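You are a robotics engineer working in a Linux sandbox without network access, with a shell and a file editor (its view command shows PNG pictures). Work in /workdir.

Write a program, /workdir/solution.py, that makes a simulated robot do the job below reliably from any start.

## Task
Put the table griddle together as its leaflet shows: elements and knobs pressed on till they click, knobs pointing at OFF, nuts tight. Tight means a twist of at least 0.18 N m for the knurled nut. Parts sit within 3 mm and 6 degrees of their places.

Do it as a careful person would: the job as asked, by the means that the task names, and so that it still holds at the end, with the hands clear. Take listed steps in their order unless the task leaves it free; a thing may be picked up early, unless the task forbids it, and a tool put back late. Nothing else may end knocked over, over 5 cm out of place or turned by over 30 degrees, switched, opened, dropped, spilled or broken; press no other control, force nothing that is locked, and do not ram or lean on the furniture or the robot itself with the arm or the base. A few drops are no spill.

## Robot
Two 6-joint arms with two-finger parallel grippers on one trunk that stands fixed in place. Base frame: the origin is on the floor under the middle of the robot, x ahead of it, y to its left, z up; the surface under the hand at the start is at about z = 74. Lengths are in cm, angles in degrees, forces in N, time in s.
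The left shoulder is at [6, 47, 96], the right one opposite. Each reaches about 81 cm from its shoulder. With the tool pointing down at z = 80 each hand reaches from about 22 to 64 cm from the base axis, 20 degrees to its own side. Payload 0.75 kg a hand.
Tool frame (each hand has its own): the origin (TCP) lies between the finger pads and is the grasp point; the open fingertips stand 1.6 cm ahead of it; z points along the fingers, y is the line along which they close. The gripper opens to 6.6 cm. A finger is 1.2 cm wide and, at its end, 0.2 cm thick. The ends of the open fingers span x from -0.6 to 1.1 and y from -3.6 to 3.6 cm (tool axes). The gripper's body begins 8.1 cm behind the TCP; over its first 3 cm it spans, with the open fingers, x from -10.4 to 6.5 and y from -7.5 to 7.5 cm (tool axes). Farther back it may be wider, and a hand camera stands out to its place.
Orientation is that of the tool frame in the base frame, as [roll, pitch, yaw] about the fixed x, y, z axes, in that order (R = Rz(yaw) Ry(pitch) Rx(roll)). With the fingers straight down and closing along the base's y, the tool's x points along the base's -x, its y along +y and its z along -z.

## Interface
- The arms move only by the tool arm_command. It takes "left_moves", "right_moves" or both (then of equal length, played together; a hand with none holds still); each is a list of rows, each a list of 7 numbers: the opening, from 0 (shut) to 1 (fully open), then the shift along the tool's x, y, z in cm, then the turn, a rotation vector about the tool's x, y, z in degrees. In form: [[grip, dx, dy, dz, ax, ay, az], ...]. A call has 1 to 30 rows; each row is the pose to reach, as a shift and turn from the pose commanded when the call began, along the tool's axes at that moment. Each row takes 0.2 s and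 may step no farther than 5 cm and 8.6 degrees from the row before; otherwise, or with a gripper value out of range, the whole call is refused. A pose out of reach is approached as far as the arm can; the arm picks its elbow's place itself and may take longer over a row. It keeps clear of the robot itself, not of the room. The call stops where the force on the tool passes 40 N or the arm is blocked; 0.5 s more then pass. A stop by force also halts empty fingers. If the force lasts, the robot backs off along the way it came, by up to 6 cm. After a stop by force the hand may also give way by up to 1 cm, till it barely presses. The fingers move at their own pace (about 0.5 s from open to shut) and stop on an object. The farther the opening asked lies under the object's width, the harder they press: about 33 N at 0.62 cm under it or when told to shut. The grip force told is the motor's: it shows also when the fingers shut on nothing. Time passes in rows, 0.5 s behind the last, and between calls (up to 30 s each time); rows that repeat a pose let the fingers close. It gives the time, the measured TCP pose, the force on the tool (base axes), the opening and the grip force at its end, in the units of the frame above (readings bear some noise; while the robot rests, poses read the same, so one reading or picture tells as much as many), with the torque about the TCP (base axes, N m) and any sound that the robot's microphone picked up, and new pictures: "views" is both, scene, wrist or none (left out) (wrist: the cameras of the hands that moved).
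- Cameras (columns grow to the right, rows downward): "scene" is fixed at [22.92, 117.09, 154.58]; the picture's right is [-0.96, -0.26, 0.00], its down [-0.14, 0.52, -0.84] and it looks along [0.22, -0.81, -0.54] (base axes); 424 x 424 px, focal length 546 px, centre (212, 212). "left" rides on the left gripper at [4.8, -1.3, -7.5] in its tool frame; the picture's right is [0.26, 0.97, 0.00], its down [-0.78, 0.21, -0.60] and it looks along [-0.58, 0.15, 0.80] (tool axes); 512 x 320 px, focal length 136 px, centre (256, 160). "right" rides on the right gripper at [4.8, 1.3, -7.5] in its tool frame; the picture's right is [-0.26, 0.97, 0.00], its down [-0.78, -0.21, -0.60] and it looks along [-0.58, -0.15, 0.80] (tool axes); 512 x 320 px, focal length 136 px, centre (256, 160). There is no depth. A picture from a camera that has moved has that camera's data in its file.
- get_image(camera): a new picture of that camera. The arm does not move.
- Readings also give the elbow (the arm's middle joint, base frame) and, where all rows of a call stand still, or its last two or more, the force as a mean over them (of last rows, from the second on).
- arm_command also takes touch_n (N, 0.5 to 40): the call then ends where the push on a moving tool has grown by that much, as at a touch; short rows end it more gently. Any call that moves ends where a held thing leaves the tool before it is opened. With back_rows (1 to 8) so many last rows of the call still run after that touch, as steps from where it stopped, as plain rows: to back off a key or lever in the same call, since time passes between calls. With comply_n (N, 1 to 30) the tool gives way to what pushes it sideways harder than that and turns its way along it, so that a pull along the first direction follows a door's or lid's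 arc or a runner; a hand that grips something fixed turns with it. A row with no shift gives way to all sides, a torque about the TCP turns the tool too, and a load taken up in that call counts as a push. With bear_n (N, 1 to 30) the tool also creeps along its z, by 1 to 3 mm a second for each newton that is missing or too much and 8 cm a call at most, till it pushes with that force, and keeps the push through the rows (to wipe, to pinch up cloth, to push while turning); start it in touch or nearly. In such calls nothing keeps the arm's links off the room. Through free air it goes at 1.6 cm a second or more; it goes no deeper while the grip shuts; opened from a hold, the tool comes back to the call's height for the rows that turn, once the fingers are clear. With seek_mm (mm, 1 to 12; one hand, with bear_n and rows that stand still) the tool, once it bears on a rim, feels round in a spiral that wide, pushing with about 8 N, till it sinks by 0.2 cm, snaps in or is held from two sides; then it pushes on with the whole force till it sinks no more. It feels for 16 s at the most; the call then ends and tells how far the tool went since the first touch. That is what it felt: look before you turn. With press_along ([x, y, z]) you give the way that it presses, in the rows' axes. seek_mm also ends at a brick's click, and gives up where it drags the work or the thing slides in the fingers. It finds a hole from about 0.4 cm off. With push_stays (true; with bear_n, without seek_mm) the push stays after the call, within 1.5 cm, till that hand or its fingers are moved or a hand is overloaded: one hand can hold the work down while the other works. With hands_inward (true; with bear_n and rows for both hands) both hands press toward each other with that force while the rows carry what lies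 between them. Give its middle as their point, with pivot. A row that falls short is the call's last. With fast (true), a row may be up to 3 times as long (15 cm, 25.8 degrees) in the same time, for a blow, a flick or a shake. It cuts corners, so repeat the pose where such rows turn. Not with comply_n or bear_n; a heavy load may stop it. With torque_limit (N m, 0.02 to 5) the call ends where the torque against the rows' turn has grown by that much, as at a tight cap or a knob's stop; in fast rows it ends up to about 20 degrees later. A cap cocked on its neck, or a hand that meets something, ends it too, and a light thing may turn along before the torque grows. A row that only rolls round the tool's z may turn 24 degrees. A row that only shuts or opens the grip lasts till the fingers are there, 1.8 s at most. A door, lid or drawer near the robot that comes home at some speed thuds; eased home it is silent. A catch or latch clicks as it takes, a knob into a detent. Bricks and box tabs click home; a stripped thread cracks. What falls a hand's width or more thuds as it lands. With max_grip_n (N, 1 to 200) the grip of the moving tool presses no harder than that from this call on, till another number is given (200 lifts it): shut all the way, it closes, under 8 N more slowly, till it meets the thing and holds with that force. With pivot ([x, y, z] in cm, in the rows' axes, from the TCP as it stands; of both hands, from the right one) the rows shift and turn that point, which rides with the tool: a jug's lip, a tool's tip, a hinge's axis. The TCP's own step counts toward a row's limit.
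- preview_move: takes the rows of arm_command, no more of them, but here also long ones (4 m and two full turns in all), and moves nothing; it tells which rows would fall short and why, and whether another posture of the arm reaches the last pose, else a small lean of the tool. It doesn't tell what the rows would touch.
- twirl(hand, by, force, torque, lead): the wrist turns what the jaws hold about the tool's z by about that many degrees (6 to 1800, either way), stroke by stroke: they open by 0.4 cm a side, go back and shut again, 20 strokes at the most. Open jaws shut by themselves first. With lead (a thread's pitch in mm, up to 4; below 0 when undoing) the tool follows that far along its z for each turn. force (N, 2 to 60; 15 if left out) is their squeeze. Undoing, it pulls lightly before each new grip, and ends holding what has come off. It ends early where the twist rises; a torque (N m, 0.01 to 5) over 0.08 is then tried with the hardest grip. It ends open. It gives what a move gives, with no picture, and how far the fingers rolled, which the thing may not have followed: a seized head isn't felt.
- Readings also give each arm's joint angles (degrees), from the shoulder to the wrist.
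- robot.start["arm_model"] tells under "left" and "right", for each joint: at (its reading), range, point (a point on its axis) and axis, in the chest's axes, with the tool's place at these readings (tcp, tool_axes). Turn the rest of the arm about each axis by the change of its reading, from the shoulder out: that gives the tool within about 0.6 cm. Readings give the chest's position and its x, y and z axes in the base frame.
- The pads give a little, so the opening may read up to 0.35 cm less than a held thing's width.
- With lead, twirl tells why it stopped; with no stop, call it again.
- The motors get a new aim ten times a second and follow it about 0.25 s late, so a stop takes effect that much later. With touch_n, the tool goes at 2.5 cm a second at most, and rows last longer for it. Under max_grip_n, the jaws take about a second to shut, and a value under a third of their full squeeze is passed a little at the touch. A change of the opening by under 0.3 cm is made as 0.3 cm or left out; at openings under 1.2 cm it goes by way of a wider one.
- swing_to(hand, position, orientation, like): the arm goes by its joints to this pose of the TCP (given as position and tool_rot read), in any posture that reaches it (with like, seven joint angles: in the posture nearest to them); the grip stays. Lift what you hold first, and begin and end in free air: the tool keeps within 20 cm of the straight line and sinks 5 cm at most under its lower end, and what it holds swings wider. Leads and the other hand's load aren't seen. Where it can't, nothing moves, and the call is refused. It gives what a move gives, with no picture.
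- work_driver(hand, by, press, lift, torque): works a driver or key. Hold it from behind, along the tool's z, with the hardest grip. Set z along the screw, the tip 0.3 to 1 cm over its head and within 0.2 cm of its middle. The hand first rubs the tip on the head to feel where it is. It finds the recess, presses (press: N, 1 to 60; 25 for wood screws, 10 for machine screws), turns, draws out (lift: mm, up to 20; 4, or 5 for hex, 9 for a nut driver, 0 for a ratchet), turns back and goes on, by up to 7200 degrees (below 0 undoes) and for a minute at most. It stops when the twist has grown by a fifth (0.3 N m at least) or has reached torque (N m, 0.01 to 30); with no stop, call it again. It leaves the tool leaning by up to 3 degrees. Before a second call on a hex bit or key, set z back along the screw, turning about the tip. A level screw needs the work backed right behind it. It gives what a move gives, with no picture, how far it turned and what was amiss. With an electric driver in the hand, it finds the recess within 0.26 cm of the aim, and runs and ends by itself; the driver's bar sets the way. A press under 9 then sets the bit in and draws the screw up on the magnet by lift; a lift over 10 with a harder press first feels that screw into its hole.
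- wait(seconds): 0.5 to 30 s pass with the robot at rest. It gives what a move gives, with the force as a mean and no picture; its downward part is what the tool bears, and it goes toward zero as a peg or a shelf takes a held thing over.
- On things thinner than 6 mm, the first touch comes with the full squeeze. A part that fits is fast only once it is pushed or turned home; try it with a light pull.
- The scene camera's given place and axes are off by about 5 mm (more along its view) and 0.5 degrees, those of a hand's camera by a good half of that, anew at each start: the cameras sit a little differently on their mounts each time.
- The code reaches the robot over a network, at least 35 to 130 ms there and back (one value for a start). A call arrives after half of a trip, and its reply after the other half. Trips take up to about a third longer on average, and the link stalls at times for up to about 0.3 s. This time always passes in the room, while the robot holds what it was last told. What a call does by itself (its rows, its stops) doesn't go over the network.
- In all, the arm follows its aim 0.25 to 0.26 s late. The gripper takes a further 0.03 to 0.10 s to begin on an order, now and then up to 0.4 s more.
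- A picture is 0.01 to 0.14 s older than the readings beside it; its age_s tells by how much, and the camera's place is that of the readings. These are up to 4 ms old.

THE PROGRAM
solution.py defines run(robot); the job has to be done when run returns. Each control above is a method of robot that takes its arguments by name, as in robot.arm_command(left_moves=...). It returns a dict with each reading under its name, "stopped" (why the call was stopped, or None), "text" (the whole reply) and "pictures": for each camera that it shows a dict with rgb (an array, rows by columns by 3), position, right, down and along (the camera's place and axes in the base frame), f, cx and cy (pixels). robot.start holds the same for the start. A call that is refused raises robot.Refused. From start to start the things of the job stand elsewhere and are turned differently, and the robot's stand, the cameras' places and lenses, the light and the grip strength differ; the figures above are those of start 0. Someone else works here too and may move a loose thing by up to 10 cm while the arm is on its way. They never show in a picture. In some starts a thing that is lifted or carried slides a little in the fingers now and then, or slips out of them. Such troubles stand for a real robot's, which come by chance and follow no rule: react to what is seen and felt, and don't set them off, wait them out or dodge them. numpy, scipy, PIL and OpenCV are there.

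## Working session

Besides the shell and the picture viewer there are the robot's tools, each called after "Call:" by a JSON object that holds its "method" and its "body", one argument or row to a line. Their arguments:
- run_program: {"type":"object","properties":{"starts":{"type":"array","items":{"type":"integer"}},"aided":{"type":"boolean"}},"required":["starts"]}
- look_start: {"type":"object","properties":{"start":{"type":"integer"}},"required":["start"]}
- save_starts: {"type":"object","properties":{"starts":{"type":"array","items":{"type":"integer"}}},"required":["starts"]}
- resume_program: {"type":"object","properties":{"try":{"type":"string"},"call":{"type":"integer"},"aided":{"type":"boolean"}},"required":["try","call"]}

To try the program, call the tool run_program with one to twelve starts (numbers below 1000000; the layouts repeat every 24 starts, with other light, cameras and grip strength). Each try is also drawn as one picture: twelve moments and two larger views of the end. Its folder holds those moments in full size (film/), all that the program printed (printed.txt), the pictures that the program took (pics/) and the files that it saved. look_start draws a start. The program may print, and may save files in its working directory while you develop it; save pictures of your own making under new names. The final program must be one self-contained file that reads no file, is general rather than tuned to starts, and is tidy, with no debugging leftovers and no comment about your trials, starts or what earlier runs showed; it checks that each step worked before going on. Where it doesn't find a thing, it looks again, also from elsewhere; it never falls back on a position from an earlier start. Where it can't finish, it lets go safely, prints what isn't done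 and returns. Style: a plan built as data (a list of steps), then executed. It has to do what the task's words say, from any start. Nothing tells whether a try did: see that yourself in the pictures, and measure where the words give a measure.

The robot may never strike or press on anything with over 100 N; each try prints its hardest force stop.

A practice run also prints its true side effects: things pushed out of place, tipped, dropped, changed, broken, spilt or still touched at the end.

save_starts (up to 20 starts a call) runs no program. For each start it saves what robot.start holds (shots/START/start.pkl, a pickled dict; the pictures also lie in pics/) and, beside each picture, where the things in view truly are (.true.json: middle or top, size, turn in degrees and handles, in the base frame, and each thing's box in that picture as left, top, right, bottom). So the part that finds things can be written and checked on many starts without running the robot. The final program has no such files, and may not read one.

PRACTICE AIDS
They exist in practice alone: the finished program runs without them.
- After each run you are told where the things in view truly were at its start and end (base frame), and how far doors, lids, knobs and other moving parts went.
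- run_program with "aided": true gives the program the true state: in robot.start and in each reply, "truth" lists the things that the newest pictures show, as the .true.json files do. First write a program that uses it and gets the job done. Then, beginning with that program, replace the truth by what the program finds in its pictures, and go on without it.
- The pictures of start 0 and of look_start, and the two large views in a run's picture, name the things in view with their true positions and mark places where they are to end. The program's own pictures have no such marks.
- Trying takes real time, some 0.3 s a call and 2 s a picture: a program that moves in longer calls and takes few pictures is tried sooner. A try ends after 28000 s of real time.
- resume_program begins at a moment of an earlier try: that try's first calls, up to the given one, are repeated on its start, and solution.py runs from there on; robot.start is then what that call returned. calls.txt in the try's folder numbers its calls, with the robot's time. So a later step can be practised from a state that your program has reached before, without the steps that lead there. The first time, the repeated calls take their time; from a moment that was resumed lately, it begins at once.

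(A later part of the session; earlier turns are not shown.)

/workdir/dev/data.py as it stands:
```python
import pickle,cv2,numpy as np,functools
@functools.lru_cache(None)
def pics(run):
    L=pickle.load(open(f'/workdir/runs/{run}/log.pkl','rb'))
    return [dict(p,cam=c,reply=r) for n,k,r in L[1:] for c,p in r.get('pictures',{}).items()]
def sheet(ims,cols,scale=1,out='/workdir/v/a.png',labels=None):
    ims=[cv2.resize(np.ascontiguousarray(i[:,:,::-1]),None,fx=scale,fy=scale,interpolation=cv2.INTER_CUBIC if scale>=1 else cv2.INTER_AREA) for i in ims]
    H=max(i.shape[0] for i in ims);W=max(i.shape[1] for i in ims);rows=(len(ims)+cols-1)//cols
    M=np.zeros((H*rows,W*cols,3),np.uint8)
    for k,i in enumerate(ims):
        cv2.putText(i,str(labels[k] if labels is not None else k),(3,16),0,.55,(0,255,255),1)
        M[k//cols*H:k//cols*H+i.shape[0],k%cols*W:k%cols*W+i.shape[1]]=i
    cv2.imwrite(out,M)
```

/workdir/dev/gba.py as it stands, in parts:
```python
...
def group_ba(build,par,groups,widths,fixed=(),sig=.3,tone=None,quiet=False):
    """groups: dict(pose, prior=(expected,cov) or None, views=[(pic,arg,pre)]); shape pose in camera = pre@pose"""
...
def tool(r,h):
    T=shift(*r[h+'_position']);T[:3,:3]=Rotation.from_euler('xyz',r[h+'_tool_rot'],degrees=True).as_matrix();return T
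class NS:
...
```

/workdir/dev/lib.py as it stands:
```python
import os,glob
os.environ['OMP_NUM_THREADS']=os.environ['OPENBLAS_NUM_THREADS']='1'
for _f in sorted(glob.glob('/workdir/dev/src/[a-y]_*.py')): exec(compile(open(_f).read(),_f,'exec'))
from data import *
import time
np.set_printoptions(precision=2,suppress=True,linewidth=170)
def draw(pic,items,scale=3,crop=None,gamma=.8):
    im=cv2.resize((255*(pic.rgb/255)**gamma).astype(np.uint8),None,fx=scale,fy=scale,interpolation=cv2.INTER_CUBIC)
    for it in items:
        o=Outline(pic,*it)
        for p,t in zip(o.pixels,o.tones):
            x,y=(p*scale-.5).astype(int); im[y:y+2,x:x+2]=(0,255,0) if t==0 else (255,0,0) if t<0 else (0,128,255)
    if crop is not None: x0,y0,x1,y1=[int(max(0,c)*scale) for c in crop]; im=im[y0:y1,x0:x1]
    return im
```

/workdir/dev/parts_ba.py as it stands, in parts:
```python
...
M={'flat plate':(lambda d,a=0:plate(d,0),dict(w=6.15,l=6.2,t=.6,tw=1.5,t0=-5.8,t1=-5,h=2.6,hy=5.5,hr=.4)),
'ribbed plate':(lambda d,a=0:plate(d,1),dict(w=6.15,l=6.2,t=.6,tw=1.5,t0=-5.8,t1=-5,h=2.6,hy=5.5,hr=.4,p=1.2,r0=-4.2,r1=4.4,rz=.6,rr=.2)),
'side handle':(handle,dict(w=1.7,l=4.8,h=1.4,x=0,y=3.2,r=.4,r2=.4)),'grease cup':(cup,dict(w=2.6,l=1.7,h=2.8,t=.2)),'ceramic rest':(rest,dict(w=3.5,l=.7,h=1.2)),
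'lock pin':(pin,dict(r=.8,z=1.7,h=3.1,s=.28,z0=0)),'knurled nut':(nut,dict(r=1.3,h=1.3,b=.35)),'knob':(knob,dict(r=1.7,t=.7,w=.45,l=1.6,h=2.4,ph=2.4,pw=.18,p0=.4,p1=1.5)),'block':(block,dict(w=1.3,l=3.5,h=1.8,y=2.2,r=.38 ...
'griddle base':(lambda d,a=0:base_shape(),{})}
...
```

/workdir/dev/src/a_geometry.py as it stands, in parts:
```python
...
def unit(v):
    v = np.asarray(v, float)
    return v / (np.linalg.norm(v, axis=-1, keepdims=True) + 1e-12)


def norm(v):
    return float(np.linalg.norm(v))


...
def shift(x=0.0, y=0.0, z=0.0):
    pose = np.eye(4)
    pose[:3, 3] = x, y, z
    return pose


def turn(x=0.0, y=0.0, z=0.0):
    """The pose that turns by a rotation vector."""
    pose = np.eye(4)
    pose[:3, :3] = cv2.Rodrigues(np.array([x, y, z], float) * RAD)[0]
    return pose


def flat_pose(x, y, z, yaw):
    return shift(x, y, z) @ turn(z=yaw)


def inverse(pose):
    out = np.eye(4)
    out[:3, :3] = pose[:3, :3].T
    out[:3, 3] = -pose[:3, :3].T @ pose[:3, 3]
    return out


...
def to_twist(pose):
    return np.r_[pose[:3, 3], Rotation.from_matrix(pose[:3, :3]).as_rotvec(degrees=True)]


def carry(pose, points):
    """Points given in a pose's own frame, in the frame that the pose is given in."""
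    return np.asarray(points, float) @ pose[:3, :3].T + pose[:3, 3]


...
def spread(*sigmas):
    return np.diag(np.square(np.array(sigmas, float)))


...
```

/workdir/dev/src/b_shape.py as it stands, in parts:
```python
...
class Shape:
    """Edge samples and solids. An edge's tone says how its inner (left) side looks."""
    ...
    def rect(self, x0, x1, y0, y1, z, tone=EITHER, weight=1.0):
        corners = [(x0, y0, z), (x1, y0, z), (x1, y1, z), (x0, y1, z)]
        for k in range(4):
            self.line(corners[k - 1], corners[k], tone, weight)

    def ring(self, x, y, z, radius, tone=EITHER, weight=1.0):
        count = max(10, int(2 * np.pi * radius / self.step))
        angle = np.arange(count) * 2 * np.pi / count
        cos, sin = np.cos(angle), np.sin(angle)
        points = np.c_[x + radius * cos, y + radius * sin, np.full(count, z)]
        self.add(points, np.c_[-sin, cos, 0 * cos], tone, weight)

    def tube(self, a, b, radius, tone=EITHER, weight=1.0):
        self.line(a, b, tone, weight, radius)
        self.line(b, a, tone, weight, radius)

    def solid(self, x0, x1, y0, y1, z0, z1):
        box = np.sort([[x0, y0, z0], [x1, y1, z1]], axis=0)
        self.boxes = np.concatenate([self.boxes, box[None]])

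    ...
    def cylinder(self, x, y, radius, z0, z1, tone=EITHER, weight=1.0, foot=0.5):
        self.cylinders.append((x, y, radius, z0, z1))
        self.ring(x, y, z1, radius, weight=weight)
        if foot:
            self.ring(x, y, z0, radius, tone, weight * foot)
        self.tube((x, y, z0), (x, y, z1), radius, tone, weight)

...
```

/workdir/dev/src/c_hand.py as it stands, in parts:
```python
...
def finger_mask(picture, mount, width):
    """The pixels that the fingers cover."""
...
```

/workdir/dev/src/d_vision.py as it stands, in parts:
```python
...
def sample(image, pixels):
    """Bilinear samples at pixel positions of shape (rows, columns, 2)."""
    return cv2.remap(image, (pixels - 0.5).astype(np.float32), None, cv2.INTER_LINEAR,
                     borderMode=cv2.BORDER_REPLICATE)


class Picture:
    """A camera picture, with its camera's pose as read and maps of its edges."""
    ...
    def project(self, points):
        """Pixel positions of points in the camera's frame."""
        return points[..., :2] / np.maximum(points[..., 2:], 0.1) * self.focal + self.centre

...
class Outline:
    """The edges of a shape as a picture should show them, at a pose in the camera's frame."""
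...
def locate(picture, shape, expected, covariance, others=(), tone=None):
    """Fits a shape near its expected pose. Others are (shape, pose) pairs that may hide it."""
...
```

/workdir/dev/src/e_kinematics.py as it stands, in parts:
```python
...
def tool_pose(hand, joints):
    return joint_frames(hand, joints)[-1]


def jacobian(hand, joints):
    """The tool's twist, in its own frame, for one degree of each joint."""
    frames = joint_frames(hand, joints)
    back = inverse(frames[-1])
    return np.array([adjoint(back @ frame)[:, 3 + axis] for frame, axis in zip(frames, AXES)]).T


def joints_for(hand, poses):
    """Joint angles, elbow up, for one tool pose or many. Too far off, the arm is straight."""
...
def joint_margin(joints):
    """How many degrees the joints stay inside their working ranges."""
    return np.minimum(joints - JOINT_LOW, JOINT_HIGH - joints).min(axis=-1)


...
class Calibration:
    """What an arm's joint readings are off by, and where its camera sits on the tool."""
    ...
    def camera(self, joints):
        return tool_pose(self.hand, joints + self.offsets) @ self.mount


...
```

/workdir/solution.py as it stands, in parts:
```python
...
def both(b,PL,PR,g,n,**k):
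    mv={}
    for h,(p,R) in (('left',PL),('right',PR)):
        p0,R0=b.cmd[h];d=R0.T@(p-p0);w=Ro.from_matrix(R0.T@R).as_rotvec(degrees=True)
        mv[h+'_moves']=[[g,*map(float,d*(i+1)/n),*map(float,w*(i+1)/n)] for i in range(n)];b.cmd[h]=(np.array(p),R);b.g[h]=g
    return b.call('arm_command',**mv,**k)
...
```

View /workdir/v/a.png

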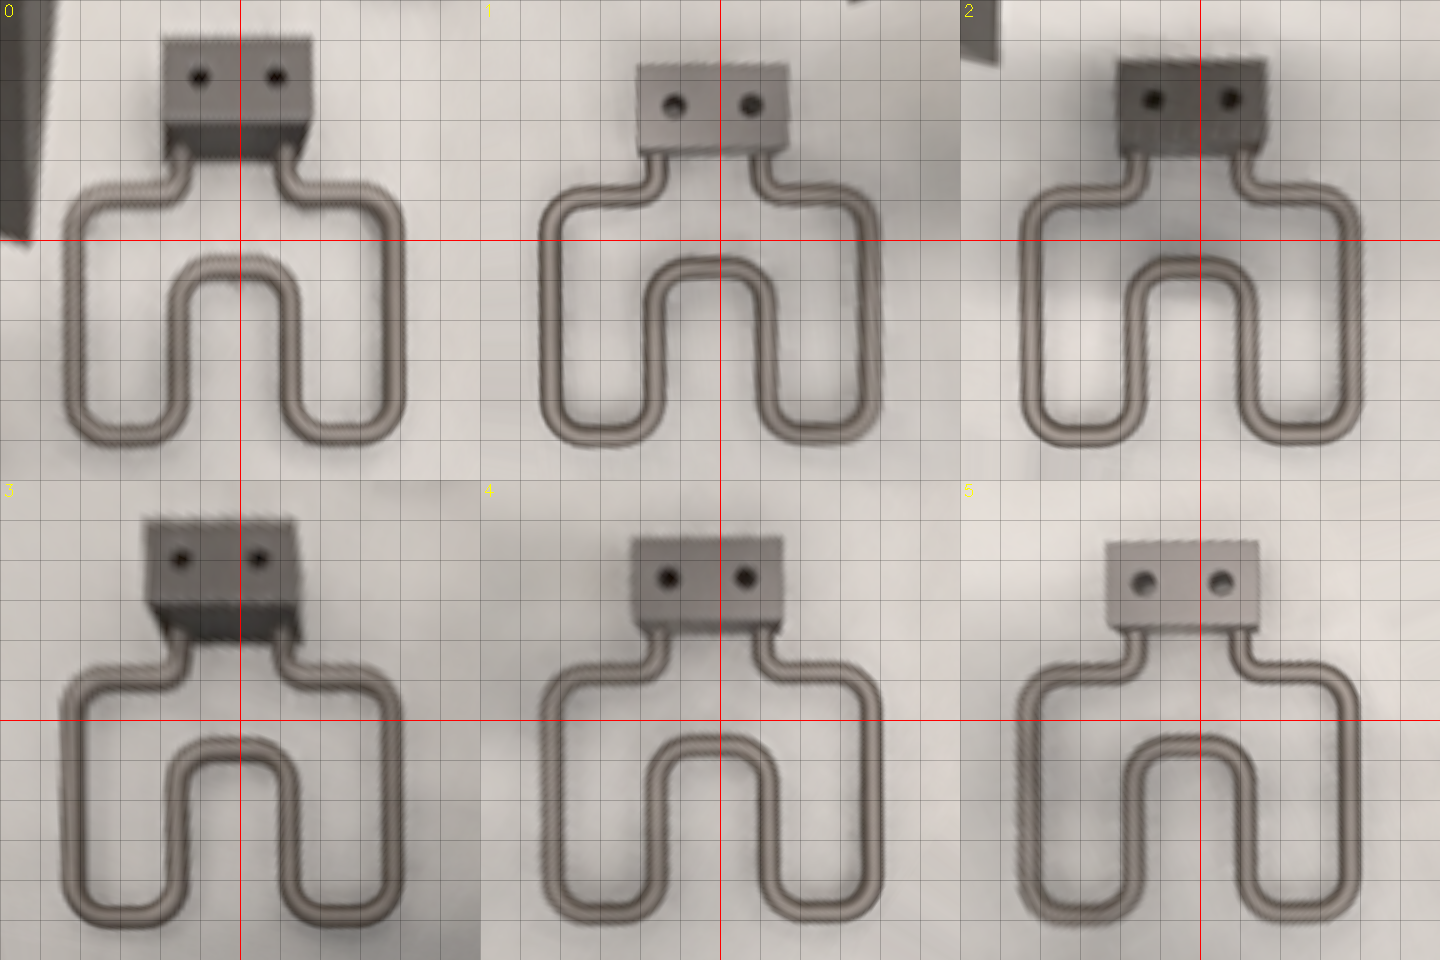

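```bash
cd /workdir/dev; cat > parts2.py <<'E'
from parts_ba import *
import sys
def rounded(corners,radii):
    out=[corners[0]]
    for a,b,c,r in zip(corners,corners[1:],corners[2:],radii):
        u,v=unit(a-b),unit(c-b)
        for t in np.linspace(0,np.pi/2,4): out.append(b+r*u*(1-np.sin(t))+r*v*(1-np.cos(t)))
    return out+[corners[-1]]
def element(d,a=0):
    g=NS(d);s=Shape(DARK,.3);s.box(-g.w,g.w,-g.l,g.l,0,g.h,1)
    for k in (-1,1):
        s.ring(k*g.hx,g.hy,g.h,g.hr)
        p=rounded(np.array([(k*x,y,g.z+g.sl*y) for x,y in ((g.x0,-g.l),(g.x0,g.y0),(g.x1,g.y0),(g.x1,g.y1),(g.x2,g.y1),(g.x2,g.y2),(0,g.y2))]),[g.c0,g.c1,g.c1,g.c1,g.c1])
        for a,b in zip(p,p[1:]): s.tube(a,b,g.r,DARK,.6)
    return s
M['heating element']=(element,dict(w=1.75,l=1.,h=1.5,hx=.9,hy=0,hr=.28,x0=1.33,x1=4.,x2=1.37,y0=-2,y1=-8,y2=-3.85,c0=.5,c1=.9,r=.28,z=.35,sl=0))
TH=[(n,T@shift(0,3.2) if n=='heating element' else T) for n,T in TH]+[('knob',flat_pose(*p,74,0)) for p in ((34.1,4.8),(39.1,12.3),(37.9,19.9))]+[('knurled nut',flat_pose(74.5,35,74,0)),('block',flat_pose(35.5,-2.9,74,0))]
P=pics('004_start0');CM=pickle.load(open('cams1.pkl','rb'))
def PIC(i): pic=Picture(P[i]);pic.covered=finger_mask(pic,CM[i][1],6.6);return pic
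FIX={'flat plate':['w'],'ribbed plate':['w'],'side handle':['l'],'grease cup':['w'],'ceramic rest':['w'],'lock pin':['h'],'knurled nut':['h'],'knob':['ph'],'block':[],'heating element':['sl']}
if __name__=='__main__':
  ims=[]
  for n in FIX:
    if len(sys.argv)>1 and not any(a in n for a in sys.argv[1:]): continue
    b,par=M[n];s=b(par);G=[]
    for T in [T for m,T in TH if m==n]:
        for i in range(len(P)):
            e=inverse(CM[i][0])@T
            if norm(e[:3,3])>18.5: continue
            pic=PIC(i)
            if Outline(pic,s,e).share<.7: continue
            loose=n in('knob','block')
            f=max([locate(pic,s,e@turn(z=a),spread(.5,.5,.05,.1,.1,12 if loose else 2)) for a in (range(0,360,30) if loose else [0])],key=lambda f:f.quality)
            pic.maps={}
            if f.quality>.4: G.append(dict(pose=f.pose,prior=(f.pose,spread(.5,.5,.03,.1,.1,5)),views=[(pic,0)]))
    print(n,len(G));Q=group_ba(b,par,G,[3,2.5,2,1.5,1.2,1,.8,.8,.7,.7],FIX[n])
    for g in sorted(G,key=lambda g:norm(g['pose'][:3,3]))[:6:2]:
        pic=g['views'][0][0];o=Outline(pic,b(par),g['pose']);c=(o.pixels.max(0)+o.pixels.min(0))/2;r=np.ptp(o.pixels,axis=0).max()/2+4
        ims.append(draw(pic,[(b(par),g['pose'])],125/r,(*(c-r),*(c+r)),.55)[:250,:250])
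  sheet(ims,6)
E
time python parts2.py
```

```text
flat plate 2
q 0.8431893025548575 rms 0.14139819571339696
l=6.240,t=0.557,tw=1.686,t0=-6.014,t1=-5.443,h=2.522?,hy=5.531,hr=0.350
ribbed plate 3
q 0.7564044810675766 rms 0.25823262403946506
l=6.236,t=0.549,tw=1.682,t0=-6.020,t1=-5.416,h=2.483,hy=5.517,hr=0.376,p=1.260,r0=-4.200?,r1=4.400?,rz=0.698,rr=0.086
side handle 4
q 0.6866236554266891 rms 0.2789211349651365
w=1.724,h=1.395,x=-0.032,y=3.208,r=0.348,r2=0.350
grease cup 5
q 0.8464039168853553 rms 0.17459228107951902
l=1.703,h=2.821,t=0.260
ceramic rest 6
q 0.828136712011092 rms 0.20484165928565665
l=0.702,h=1.124
lock pin 11
q 0.6746864697506696 rms 0.3765517279373468
r=0.768,z=1.861,s=0.264,z0=0.445?
knurled nut 7
q 0.7035751280340108 rms 0.25991578189117565
r=1.268,b=0.304
knob 13
q 0.7715566522118114 rms 0.26872334106152035
r=1.699,t=0.903,w=0.448,l=1.565,h=2.323,pw=0.157,p0=0.271,p1=1.474
block 2
q 0.8399134077483232 rms 0.11975038921138378
w=1.612,l=3.737,h=-0.003,y=2.347?,r=0.419?
heating element 10
q 0.8760563929838128 rms 0.15182664311512428
w=1.799,l=0.980,h=1.466,hx=0.904,hy=-0.012,hr=0.274,x0=1.305,x1=4.016,x2=1.406,y0=-2.016,y1=-8.043,y2=-3.824,c0=0.540,c1=0.854,r=0.301,z=0.317
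real	0m12.038s
user	0m11.238s
sys	0m0.782s
```

View /workdir/v/a.png

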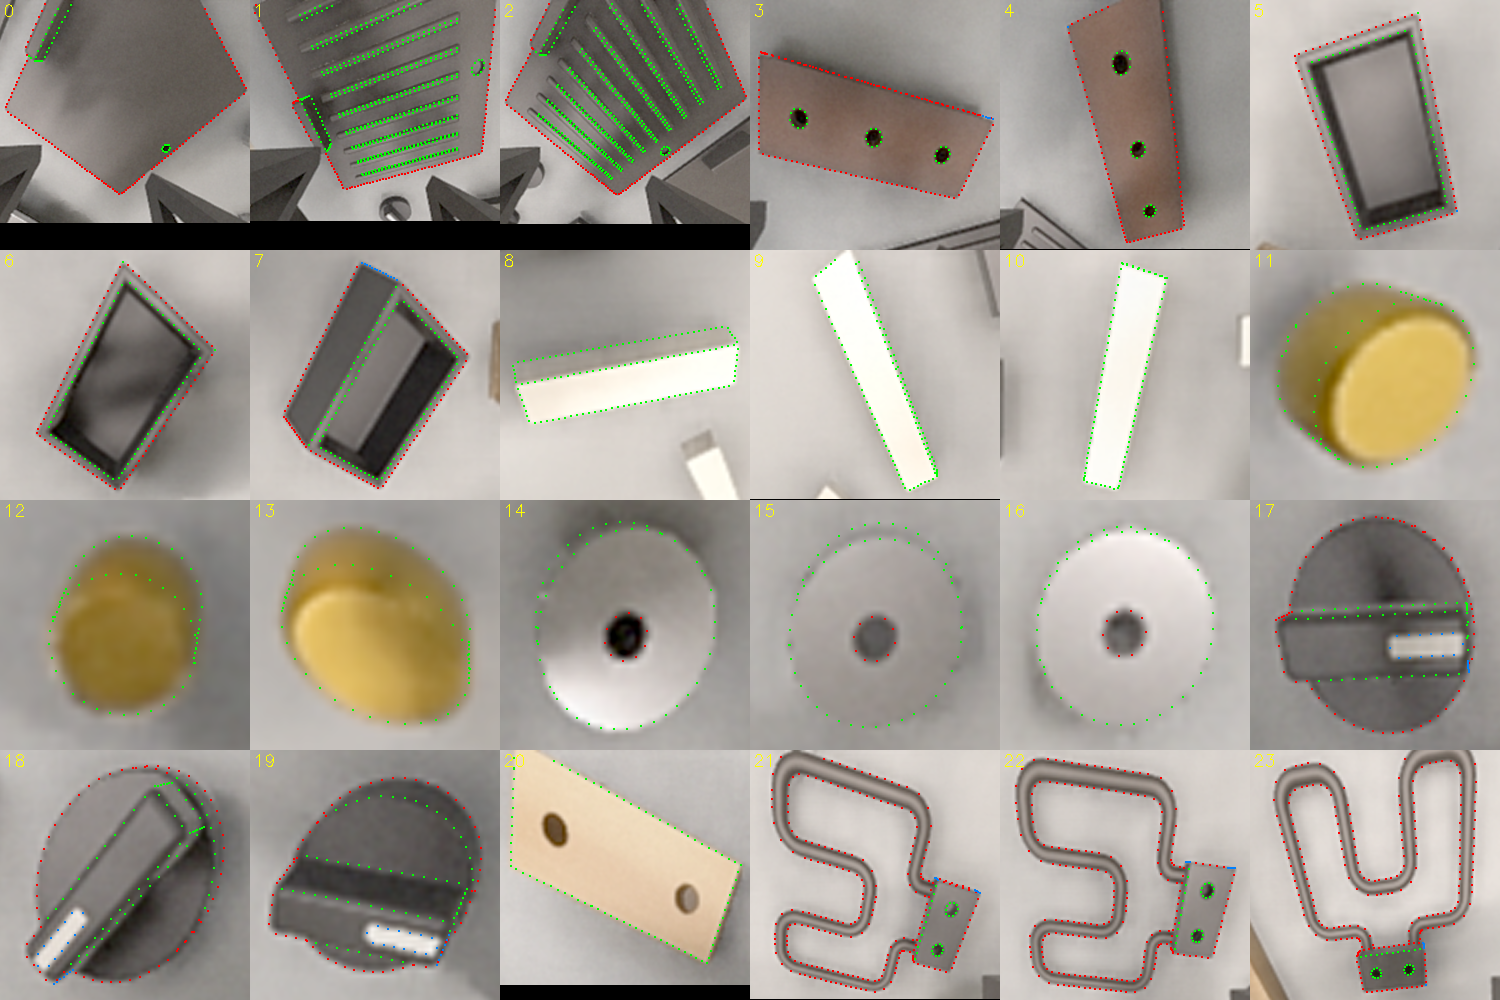

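```bash
cd /workdir/dev; sed -i 's/dict(w=1.3,l=3.5,h=1.8,y=2.2,r=.38)/dict(w=1.4,l=3.2,h=1.8,y=2.0,r=.35)/' parts_ba.py; sed -i 's/>18.5: continue/>22: continue/; s/share<.7: continue/share<.6: continue/' parts2.py; python parts2.py block plate handle; cat > t.py <<'E'
from lib import *
P=pics('004_start0')
I=list(range(54,69))
sheet([(255*(P[i]['rgb'][0:200,6:506]/255)**.7).astype(np.uint8) for i in I],3,1,labels=I)
E
python t.py
```

```text
flat plate 6
q 0.8288344815499205 rms 0.18201051237917482
l=6.234,t=0.583,tw=1.677,t0=-5.944,t1=-5.396,h=2.675,hy=5.529,hr=0.348
ribbed plate 7
q 0.7726943393002175 rms 0.26065880821197907
l=6.238,t=0.541,tw=1.675,t0=-5.990,t1=-5.389,h=2.568,hy=5.543,hr=0.344,p=1.267,r0=-4.200?,r1=4.400?,rz=0.577,rr=0.071
side handle 10
q 0.7485691592978897 rms 0.23257613406704453
w=1.716,h=1.347,x=-0.017,y=3.213,r=0.344,r2=0.344
block 6
q 0.7458390769950664 rms 0.262929135431115
w=1.380,l=3.193,h=2.099,y=2.004,r=0.350
```

View /workdir/v/a.png

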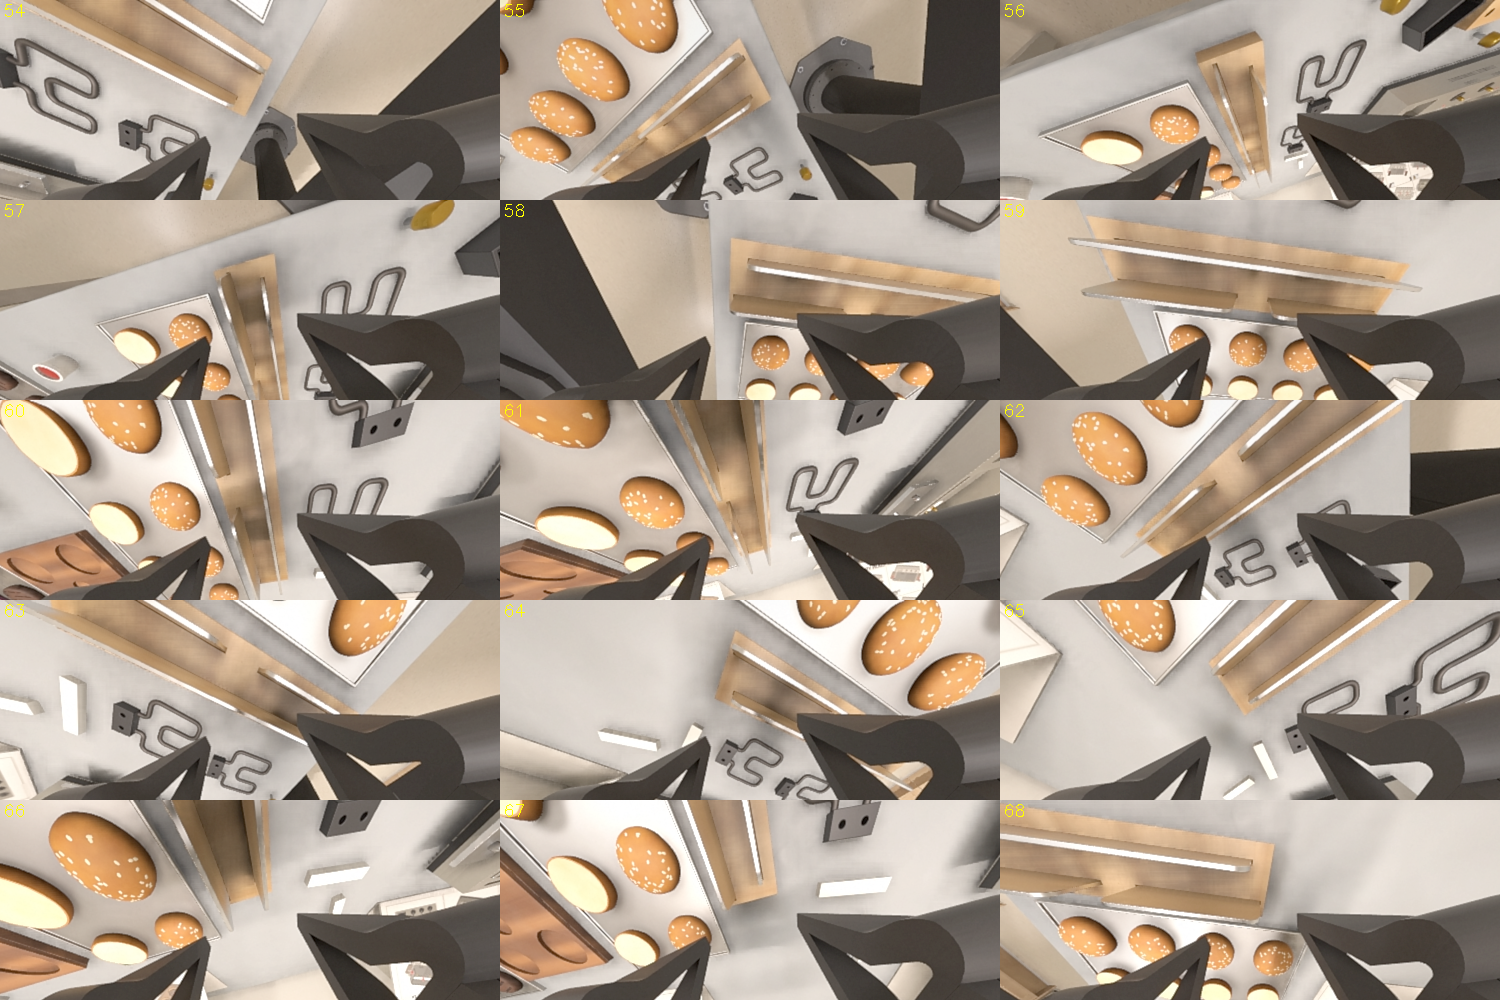

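```bash
cd /workdir/dev; cat > rack_ba.py <<'E'
from parts2 import *
def rack(d,a=0):
    g=NS(d);s=Shape(step=.3);s.box(-g.l,g.l,-g.w,g.w,0,g.h,1)
    for x,y,hl in ((0,g.ya,g.la),(g.xs,g.yb,g.lb),(-g.xs,g.yc,g.lb)):
        s.rect(x-hl+.5,x+hl-.5,y-g.t,y+g.t,g.top,BRIGHT);y0=g.y0*np.sign(y)
        s.solid(x-hl,x+hl,(y+y0)/2-.02,(y+y0)/2+.02,g.h,g.top-.2)
        for k in (-1,1): s.tube((x+k*(hl-.12),y0,g.h),(x+k*(hl-.12),y,g.top-.7),g.t2)
    return s
par=dict(l=14.5,w=3.2,h=2,ya=1.6,yb=-1.6,yc=-1.6,y0=1.6,la=12.5,lb=6,xs=7.7,t=.15,t2=.13,top=6.8);T=flat_pose(44.6,-34.6,74,0);G=[]
for i in range(54,69):
    pic=PIC(i);f=locate(pic,rack(par),inverse(CM[i][0])@T,spread(.4,.4,.05,.1,.1,1));G.append(dict(pose=f.pose,prior=(f.pose,spread(.5,.5,.03,.1,.1,5)),views=[(pic,0)]))
print(group_ba(rack,par,G,[4,3,3,2.5,2,1.5,1.2,1,.8,.8,.7,.7],['top']))
ims=[]
for i,y in ((59,par['ya']),(59,par['yb']),(68,par['yb']),(63,par['ya']),(58,par['yb'])):
    g=G[i-54];pic=g['views'][0][0];X,Z=np.meshgrid(np.arange(-15.5,15.5,.04),np.arange(8,0,-.04));pts=np.stack([X,X*0+y,Z],-1)
    im=(255*(sample(pic.rgb,pic.project(carry(g['pose'],pts)))/255)**.9).astype(np.uint8);ims.append(im)
for i in (59,62,68): g=G[i-54];ims.append(draw(g['views'][0][0],[(rack(par),g['pose'])],1.5,(0,0,512,133)))
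sheet(ims,2)
E
python rack_ba.py
```

```text
q 0.6707584962810597 rms 0.32824410088393025
l=14.327,w=2.977,h=2.046,ya=1.383,yb=-1.819,yc=-1.826,y0=1.602,la=12.766,lb=6.181,xs=7.763,t=0.134,t2=0.106
[0.76 0.66 0.56 0.62 0.78 0.68 0.65 0.49 0.66 0.75 0.64 0.75 0.55 0.77 0.74]
```

View /workdir/v/a.png

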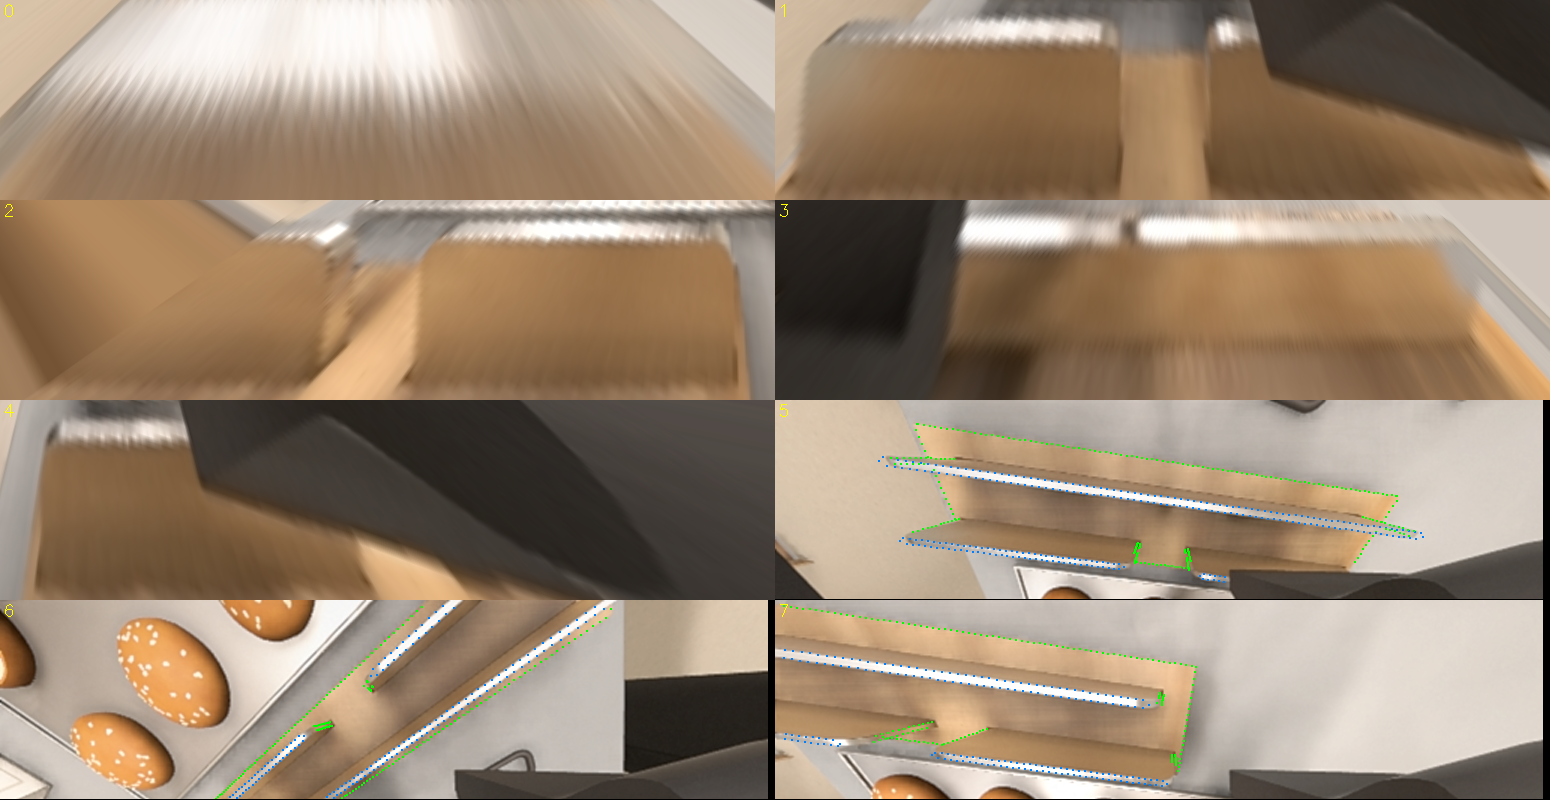

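```bash
cd /workdir/dev; cat >> src/c_parts.py <<'E'


def slab_shape(x, y, height, tone=EITHER, holes=(), hole_tone=EITHER, step=0.25):
    shape = Shape(tone, step)
    shape.box(-x, x, -y, y, 0, height, foot=1 if tone else 0.5)
    for hole in holes:
        shape.ring(0, hole, height, 0.345, hole_tone, 1.5)
    return shape


def plate_shape(ribbed):
    shape = slab_shape(6.145, 6.225, 0.58, DARK, (5.52,), step=0.3)
    shape.box(-1.68, 1.68, -5.98, -5.4, 0.58, 2.6)
    for x in np.arange(-4, 5) * 1.263 if ribbed else ():
        shape.tube((x, -4.2, 0.66), (x, 4.2, 0.66), 0.08, weight=0.1)
    return shape


def element_shape():
    """The origin is under the middle of the plug."""
    shape = slab_shape(1.8, 0.98, 1.47, DARK, step=0.3)
    corners = np.array([(1.305, -0.98), (1.305, -2.016), (4.016, -2.016), (4.016, -8.043),
                        (1.406, -8.043), (1.406, -3.824), (0, -3.824)])
    path = [corners[0]]
    for a, b, c, radius in zip(corners, corners[1:], corners[2:], (0.54,) + 4 * (0.854,)):
        path += [b + radius * (unit(a - b) * (1 - np.sin(angle)) + unit(c - b) * (1 - np.cos(angle)))
                 for angle in np.linspace(0, np.pi / 2, 4)]
    for side in (-1, 1):
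        shape.ring(side * 0.9, 0, 1.47, 0.274)
        for a, b in zip(path, path[1:] + [corners[-1]]):
            shape.tube((side * a[0], a[1], 0.317), (side * b[0], b[1], 0.317), 0.3, DARK, 0.6)
    return shape


def pin_shape():
    shape = Shape(step=0.15)
    shape.cylinder(0, 0, 0.78, 1.85, 3.07, foot=1)
    shape.cylinder(0, 0, 0.27, 0.1, 1.85, weight=0.4)
    return shape


def nut_shape():
    shape = Shape(step=0.2)
    shape.cylinder(0, 0, 1.27, 0, 1.3)
    shape.ring(0, 0, 1.3, 0.304, DARK, 2)
    return shape


def guard_shape(half):
    shape = Shape(step=0.3)
    shape.solid(-half, half, -0.13, 0.13, 0, 6.2)
    for side in (-1, 1):
        ends = np.array([(side * (half - 0.8), side * 0.135, 6.2),
                         (side * (0.8 - half), side * 0.135, 6.2)])
        shape.line(*ends, BRIGHT)
        shape.line(*(ends * (1, 1, 0)))
        for x in (-half, half):
            shape.line((x, side * 0.135, 0.3), (x, side * 0.135, 5.4))
    return shape


def cup_shape():
    shape = slab_shape(2.6, 1.7, 2.8, DARK, step=0.2)
    shape.rect(-2.34, 2.34, -1.44, 1.44, 2.8)
    return shape


def knob_shape():
    """The pointer lies along y."""
    shape = Shape(DARK, 0.2)
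    shape.cylinder(0, 0, 1.7, 0, 0.9, foot=1)
    shape.box(-0.45, 0.45, -1.565, 1.565, 0.9, 2.33)
    shape.rect(-0.157, 0.157, 0.27, 1.47, 2.4, BRIGHT, 2)
    return shape


RACK_SLOTS = (("long guard", 0.0, 1.6), ("short guard", -7.7, -1.6), ("short guard", 7.7, -1.6))


def rack_shape():
    """The wooden rack, with the top edges of the guards that stand in it."""
    shape = slab_shape(14.33, 2.98, 2.03, step=0.4)
    for name, x, y in RACK_SLOTS:
        half = 11.7 if name == "long guard" else 5.2
        shape.tube((x - half, y, 6.75), (x + half, y, 6.75), 0.14, BRIGHT, 0.5)
    return shape


def leaflet_shape():
    """The stand that holds the leaflet; it leans back along x."""
    shape = Shape(step=1.0)
    corners = [(0, -21, 0), (15, -21, 26), (15, 21, 26), (0, 21, 0)]
    for k in range(4):
        shape.line(corners[k - 1], corners[k])
    return shape
E
cat > src/f_arm.py <<'E'
# --------------------------------------------------------------------------------------
# The arms. Poses are where the tool truly is; aims are the joint angles it is told.
# --------------------------------------------------------------------------------------

OPEN = 6.6
ROW_CM, ROW_DEGREES, ROWS_PER_CALL = 4.8, 8.3, 30

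# Friction leaves each joint this far from its aim after it has moved up or down its range.
LAG_RISING = np.array([-0.10, -0.45, -0.42, -0.15, -0.20, -0.15])
LAG_FALLING = np.array([0.10, 1.40, 0.42, 0.15, 0.20, 0.15])


class Trouble(Exception):
    """A step did not work out as planned."""


class Arm:
    def __init__(self, robot, hand):
        self.robot, self.hand = robot, hand
        self.lags = np.array([LAG_RISING, LAG_FALLING])
        self.opening = OPEN
        self.read(robot.start)
        self.aim, self.aim_known = self.joints, False
        picture = Picture(robot.start["pictures"][hand])
        self.known = Calibration(hand, inverse(tool_pose(hand, self.joints)) @ picture.pose)

    def read(self, reply):
        pose = shift(*reply[self.hand + "_position"])
        pose[:3, :3] = Rotation.from_euler("xyz", reply[self.hand + "_tool_rot"], True).as_matrix()
        self.joints = joints_for(self.hand, pose)
        self.width = reply[self.hand + "_grip_width"]
        self.force = np.array(reply[self.hand + "_contact_force"])
        self.reply = reply

    @property
    def pose(self):
        return tool_pose(self.hand, self.joints + self.known.offsets)

    def joints_at(self, poses):
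        return joints_for(self.hand, poses) - self.known.offsets

    def reaches(self, poses, margin=0.0):
        return joint_margin(self.joints_at(poses)) > margin

    def picture(self, masked=True):
        picture = Picture(self.robot.get_image(camera=self.hand)["pictures"][self.hand])
        picture.hand, picture.joints = self.hand, self.joints
        picture.pose = self.known.camera(self.joints)
        if masked:
            picture.covered = finger_mask(picture, self.known.mount, self.width)
        return picture

    def fix_aim(self):
        """Rows count from the last aim, which a stop changes. In free air, this sets it anew."""
        if not self.aim_known:
            pose = tool_pose(self.hand, self.aim)
            sign = -1 if self.hand == "left" else 1
            like = np.insert(self.aim * (sign, 1, 1, sign, 1, sign), 2, 0)
            angles = Rotation.from_matrix(pose[:3, :3]).as_euler("xyz", degrees=True)
            self.read(self.robot.swing_to(hand=self.hand, position=pose[:3, 3].tolist(),
                                          orientation=angles.tolist(), like=like.tolist()))
            self.aim_known = True

    def line(self, start, end, speed):
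        """Joint readings, a row apart, that take the tool straight from one to another."""
        first, last = tool_pose(self.hand, start), tool_pose(self.hand, end)
        swing = norm((jacobian(self.hand, (start + end) / 2) @ (end - start))[3:])
        rows = int(max(norm((last - first)[:3, 3]) / (0.2 * speed), swing / 7.5)) + 1
        steps = np.r_[0.4, np.ones(rows - 1), 0.5, 0.15] if rows > 2 else np.ones(rows)
        path = []
        for part in np.cumsum(steps) / steps.sum():
            pose = tool_pose(self.hand, start + part * (end - start))
            pose[:3, 3] = (first + part * (last - first))[:3, 3]
            path.append(joints_for(self.hand, pose))
        return path

    def aims_for(self, path, least=0.02):
        """The aims that draw the joints along a path in spite of their friction."""
        aims, aim, reached = [], self.aim, self.joints
        for joints in path:
            moves = np.abs(joints - reached) > least
            aim = np.where(moves, joints - np.where(joints > reached, *self.lags), aim)
            reached = np.where(moves, joints, reached)
            aims.append(aim)
        return aims

    def move(self, *poses, speed=20.0, opening=None, rest=1):
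        """Goes straight from pose to pose through free air."""
        path = [self.joints]
        for pose in poses:
            path += self.line(path[-1], self.joints_at(pose), speed)
        aims = self.aims_for(path[1:])
        self.play(aims + aims[-1:] * rest, opening)

    def play(self, aims, opening=None, **options):
        if opening is not None:
            self.opening = opening
        return play_together({self: aims}, **options)

    def grip(self, opening, **options):
        self.play([self.aim] * 2, opening, **options)


def play_together(tracks, **options):
    """Sends aims for one arm or both. Rows too long for one step are split."""
    arms, rows = list(tracks), [np.array([arm.aim for arm in tracks])]
    for aims in np.swapaxes(list(tracks.values()), 0, 1):
        steps = [to_twist(inverse(tool_pose(arm.hand, old)) @ tool_pose(arm.hand, new))
                 for arm, old, new in zip(arms, rows[-1], aims)]
        parts = int(max(max(norm(s[:3]) / ROW_CM, norm(s[3:]) / ROW_DEGREES) for s in steps)) + 1
        rows += list(np.linspace(rows[-1], aims, parts + 1)[1:])
    for first in range(1, len(rows), ROWS_PER_CALL):
        batch, moves = np.array(rows[first:first + ROWS_PER_CALL]), {}
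        for arm, aims in zip(arms, np.swapaxes(batch, 0, 1)):
            back, grip = inverse(tool_pose(arm.hand, arm.aim)), np.clip(arm.opening / OPEN, 0, 1)
            moves[arm.hand + "_moves"] = [
                np.r_[grip, to_twist(back @ tool_pose(arm.hand, aim))].tolist() for aim in aims]
            arm.aim = aims[-1]
        reply = arms[0].robot.arm_command(**moves, **options)
        for arm in arms:
            arm.read(reply)
            if reply["stopped"]:
                arm.aim, arm.aim_known = arm.joints, False
        if reply["stopped"]:
            raise Trouble(f"the arm stopped ({reply['stopped']})")
    return reply
E
cat > rec.py <<'E'
import pickle as _pk, time as _time, traceback as _tb
np.set_printoptions(precision=2,suppress=True,linewidth=170)
class Rec:
    """records calls; pictures go to a separate stream as PNG"""
    def __init__(s,robot):
        s._r=robot;s.start=robot.start;s.Refused=robot.Refused;s._f=open('calls.pkl','wb');s._n=0;s._log('start',{},robot.start);s.clock=0;s._t=open('log.txt','w')
    def _log(s,n,k,r):
        r=dict(r);r['pictures']={c:dict(p,rgb=cv2.imencode('.png',np.asarray(p['rgb']))[1]) for c,p in (r.get('pictures') or {}).items()}
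        _pk.dump((n,k,r),s._f);s._f.flush()
    def note(s,*a): print(f'[{s._n} {s.clock:.0f}s]',*a,file=s._t,flush=True)
    def data(s,name,**k): _pk.dump(('data:'+name,k,{'n':s._n}),s._f)
    def __getattr__(s,n):
        def f(**k):
            r=getattr(s._r,n)(**k);s._n+=1;s.clock=r.get('clock',s.clock);s._log(n,k,r)
            if r.get('stopped'): s.note('STOP',n,r['stopped'])
            return r
        return f
E
cat > build.py <<'E'
import sys,glob
src='\n\n'.join(open(f).read() for f in sorted(glob.glob('/workdir/dev/src/[a-z]_*.py')))
if len(sys.argv)>1: src+='\n\n'+open('/workdir/dev/rec.py').read()+''.join('\n'+open(a).read() for a in sys.argv[1:])
compile(src,'s','exec');open('/workdir/solution.py','w').write(src);print(src.count('\n'),'lines')
E
cat >> data.py <<'E'
@functools.lru_cache(4)
def calls(run):
    f=open(f'/workdir/runs/{run}/calls.pkl','rb');L=[]
    while 1:
        try: L.append(pickle.load(f))
        except (EOFError,pickle.UnpicklingError): return L
def dec(p): return dict(p,rgb=cv2.imdecode(p['rgb'],1))
E
cat > x_survey.py <<'E'
DOWN=turn(y=180)
def view_pose(arm,target,distance,roll,lean,side=0):
    az=np.arctan2(*(np.array(target)-SHOULDERS[arm.hand])[1::-1])/RAD
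    for t in range(lean,70,3):
        pose=shift(*target)@turn(z=az)@turn(x=side)@turn(y=-t)@turn(z=roll)@DOWN@shift(-3.0,0,7.5-distance)
        if arm.reaches(pose,3): return pose
def run(robot):
    robot=Rec(robot);arms={h:Arm(robot,h) for h in HANDS}
    B=[t for t in robot.start['truth'] if t['name']=='griddle base'][0]['centre'] if isinstance(robot.start['truth'],list) else None
    for h,a in arms.items():
        a.fix_aim();a.picture()
    for h in ('right','left'):
        a=arms[h];s=1 if h=='left' else -1
        a.move(shift(30,48*s,98)@DOWN);a.picture()
    for h,a in arms.items():
        s=1 if h=='left' else -1
        def shot(p):
            if p is None: robot.note('unreach');return
            a.move(p,opening=1.3);robot.data('aim',hand=h,aim=a.aim);a.picture()
        for x,y in ((30,40),(46,42),(62,42),(74,36),(60,22),(45,22),(30,20),(34,3)):
            az=np.arctan2(y*s-47*s,x-6)/RAD
            shot(view_pose(a,(x,y*s+B[1]*.5,74),27,-az,0))
        for dx,dy,d,roll,lean,side in ((-3,3,21,50,0,0),(0,0,19,110,20,15),(0,5,21,40,35,-15),(-2,0,19,-20,10,18),(0,4,22,-70,25,-12)):
            shot(view_pose(a,(B[0]+dx,B[1]+dy*s,79.9),d,roll*s,lean,side*s))
        a.move(shift(30,48*s,98)@DOWN)
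    print(robot.clock,_time.process_time())
E
python build.py x_survey.py; python - <<'E'
import pickle
L=pickle.load(open('/workdir/runs/005_start20/log.pkl','rb'));print(str(L[0][2]['truth'])[:200])
E
```

```text
874 lines
[{'name': 'griddle base', 'centre': [56.1, -6.2, 77.5], 'size': [35.2, 19.7, 7.0], 'yaw': -99.0, 'tilt': 0, 'foot_top_z': [74.0, 81.0]}, {'name': 'long splash guard', 'centre': [53.3, -41.9, 77.7], 's
```

Call:
{"method": "run_program", "body": {
  "starts": [0],
  "aided": true
}}

```text
start 0: the program ran to its end; ended at 77 s after 62 calls; force stops 0; side effects: none; picture: runs/006_start0/film.png
truly, at the start (base frame, cm): griddle base middle [54.6, 4.5, 77.5], turned -93.0 degrees; long splash guard middle [44.6, -33.0, 77.7], turned 0.0 degrees; grease cup middle [34.1, -10.6, 75.4], turned -49.0 degrees; ceramic rest middle [60.4, -23.4, 74.6], turned -99.0 degrees; ribbed plate middle [40.1, 30.3, 75.3], turned -90.0 degrees; lock pin middle [30.9, -19.2, 75.5], turned -19.0 degrees; side handle middle [36.7, 42.8, 74.7], turned 61.0 degrees; short splash guard middle [36.9, -36.2, 77.7], turned 0.0 degrees; ceramic rest middle [67.7, -20.9, 74.6], turned 11.0 degrees; flat plate middle [54.3, 34.0, 75.3], turned -88.0 degrees; lock pin middle [39.9, 2.9, 75.5], turned -13.0 degrees; side handle middle [78.0, 41.7, 74.7], turned 113.0 degrees; short splash guard middle [52.3, -36.2, 77.7], turned 0.0 degrees; heating element middle [39.1, -22.0, 74.7], turned -90.0 degrees; knurled nut middle [64.1, 40.1, 74.6], turned -107.0 degrees; heating element middle [51.3, -24.0, 74.7], turned -97.0 degrees
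truly, at the end (base frame, cm): griddle base middle [54.6, 4.5, 77.5], turned -93.0 degrees; long splash guard middle [44.6, -33.0, 77.7], turned 0.0 degrees; grease cup middle [34.1, -10.6, 75.4], turned -49.0 degrees; ceramic rest middle [60.4, -23.4, 74.6], turned -99.0 degrees; ribbed plate middle [40.1, 30.3, 75.3], turned -90.0 degrees; lock pin middle [30.9, -19.2, 75.5], turned -19.0 degrees; side handle middle [36.7, 42.8, 74.7], turned 61.0 degrees; short splash guard middle [36.9, -36.2, 77.7], turned 0.0 degrees; ceramic rest middle [67.7, -20.9, 74.6], turned 11.0 degrees; flat plate middle [54.3, 34.0, 75.3], turned -88.0 degrees; lock pin middle [39.9, 2.9, 75.5], turned -13.0 degrees; side handle middle [78.0, 41.7, 74.7], turned 113.0 degrees; short splash guard middle [52.3, -36.2, 77.7], turned 0.0 degrees; heating element middle [39.1, -22.0, 74.7], turned -90.0 degrees; knurled nut middle [64.1, 40.1, 74.6], turned -107.0 degrees; heating element middle [51.3, -24.0, 74.7], turned -97.0 degrees
77.1 1.414789396
```

```bash
cd /workdir/dev; cat ../runs/006_start0/log.txt; cat > t.py <<'E'
from gba import *
L=calls('006_start0');P=[dec(p) for n,k,r in L[1:] for p in r.get('pictures',{}).values()]
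sheet([p['rgb'][:220] for p in P[2:]],4,.75)
last=None
for i,(n,k,r) in enumerate(L):
    if n=='data:aim':
        h=k['hand'];q=joints_for(h,tool(L[i-1][2],h));r2=L[i+1][2]
        if last is not None and i<45: print((q-last).round(0),q-k['aim'],[round(p['age_s'],2) for p in r2['pictures'].values()],(Picture(dec(r2['pictures'][h])).pose-tool(L[i-1][2],h)@inverse(tool(L[0][2],h))@Picture(dec(L[0][2]['pictures'][h])).pose)[:3,3])
        last=q
print(list(r2))
E
python t.py
```

```text
[  6.  28. -36.   0.   8.   8.] [-0.04  0.31  0.75  0.02  0.04  0.15] [0.02] [-0.02 -0.02  0.02]
[  1.  34. -59.  -0.  22.   1.] [-0.15  0.09  1.46  0.2  -0.48 -0.2 ] [0.04] [-0.03 -0.02 -0.  ]
[ -4.   1.   2.  -0. -20.  -4.] [0.11 0.68 0.12 0.19 0.58 0.12] [0.03] [ 0.03 -0.01 -0.01]
[-15.   0.  -4.   0.  18. -15.] [ 0.08  0.04  1.61 -0.05 -0.71 -0.09] [0.02] [-0.   -0.02  0.04]
[ -7. -27.  47.   0. -15.  -7.] [ 0.22  1.82  0.43 -0.06 -0.21  0.16] [0.03] [-0.    0.01  0.01]
[-14. -20.  30.  -0.  -9. -14.] [ 0.14  1.6  -0.1   0.14  0.39  0.38] [0.04] [-0.   -0.03 -0.01]
[-11.  30. -45.   0.  16. -10.] [ 0.15  0.37  0.9   0.17 -0.06 -0.02] [0.04] [ 0.   -0.03  0.02]
[ 15.  17. -30.  -1.   4.   7.] [-0.06  0.55  0.51 -0.09  0.11  0.13] [0.02] [-0.01 -0.03 -0.01]
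[ -8. -12.  31.  19. -28. -72.] [ 0.13  2.23  0.1  -0.08  0.22  0.15] [0.02] [ 0.04 -0.01  0.02]
[ 20. -15.  29. -53. -25. 110.] [-0.27  1.98  0.04  0.49  0.12 -0.46] [0.03] [-0.01 -0.03 -0.01]
[-27.  30. -58.  54.  44.  20.] [ 0.17  0.13  1.38 -0.49 -0.33 -0.18] [0.02] [-0.01  0.01  0.01]
['stopped', 'text', 'taken', 'truth', 'pictures']
```

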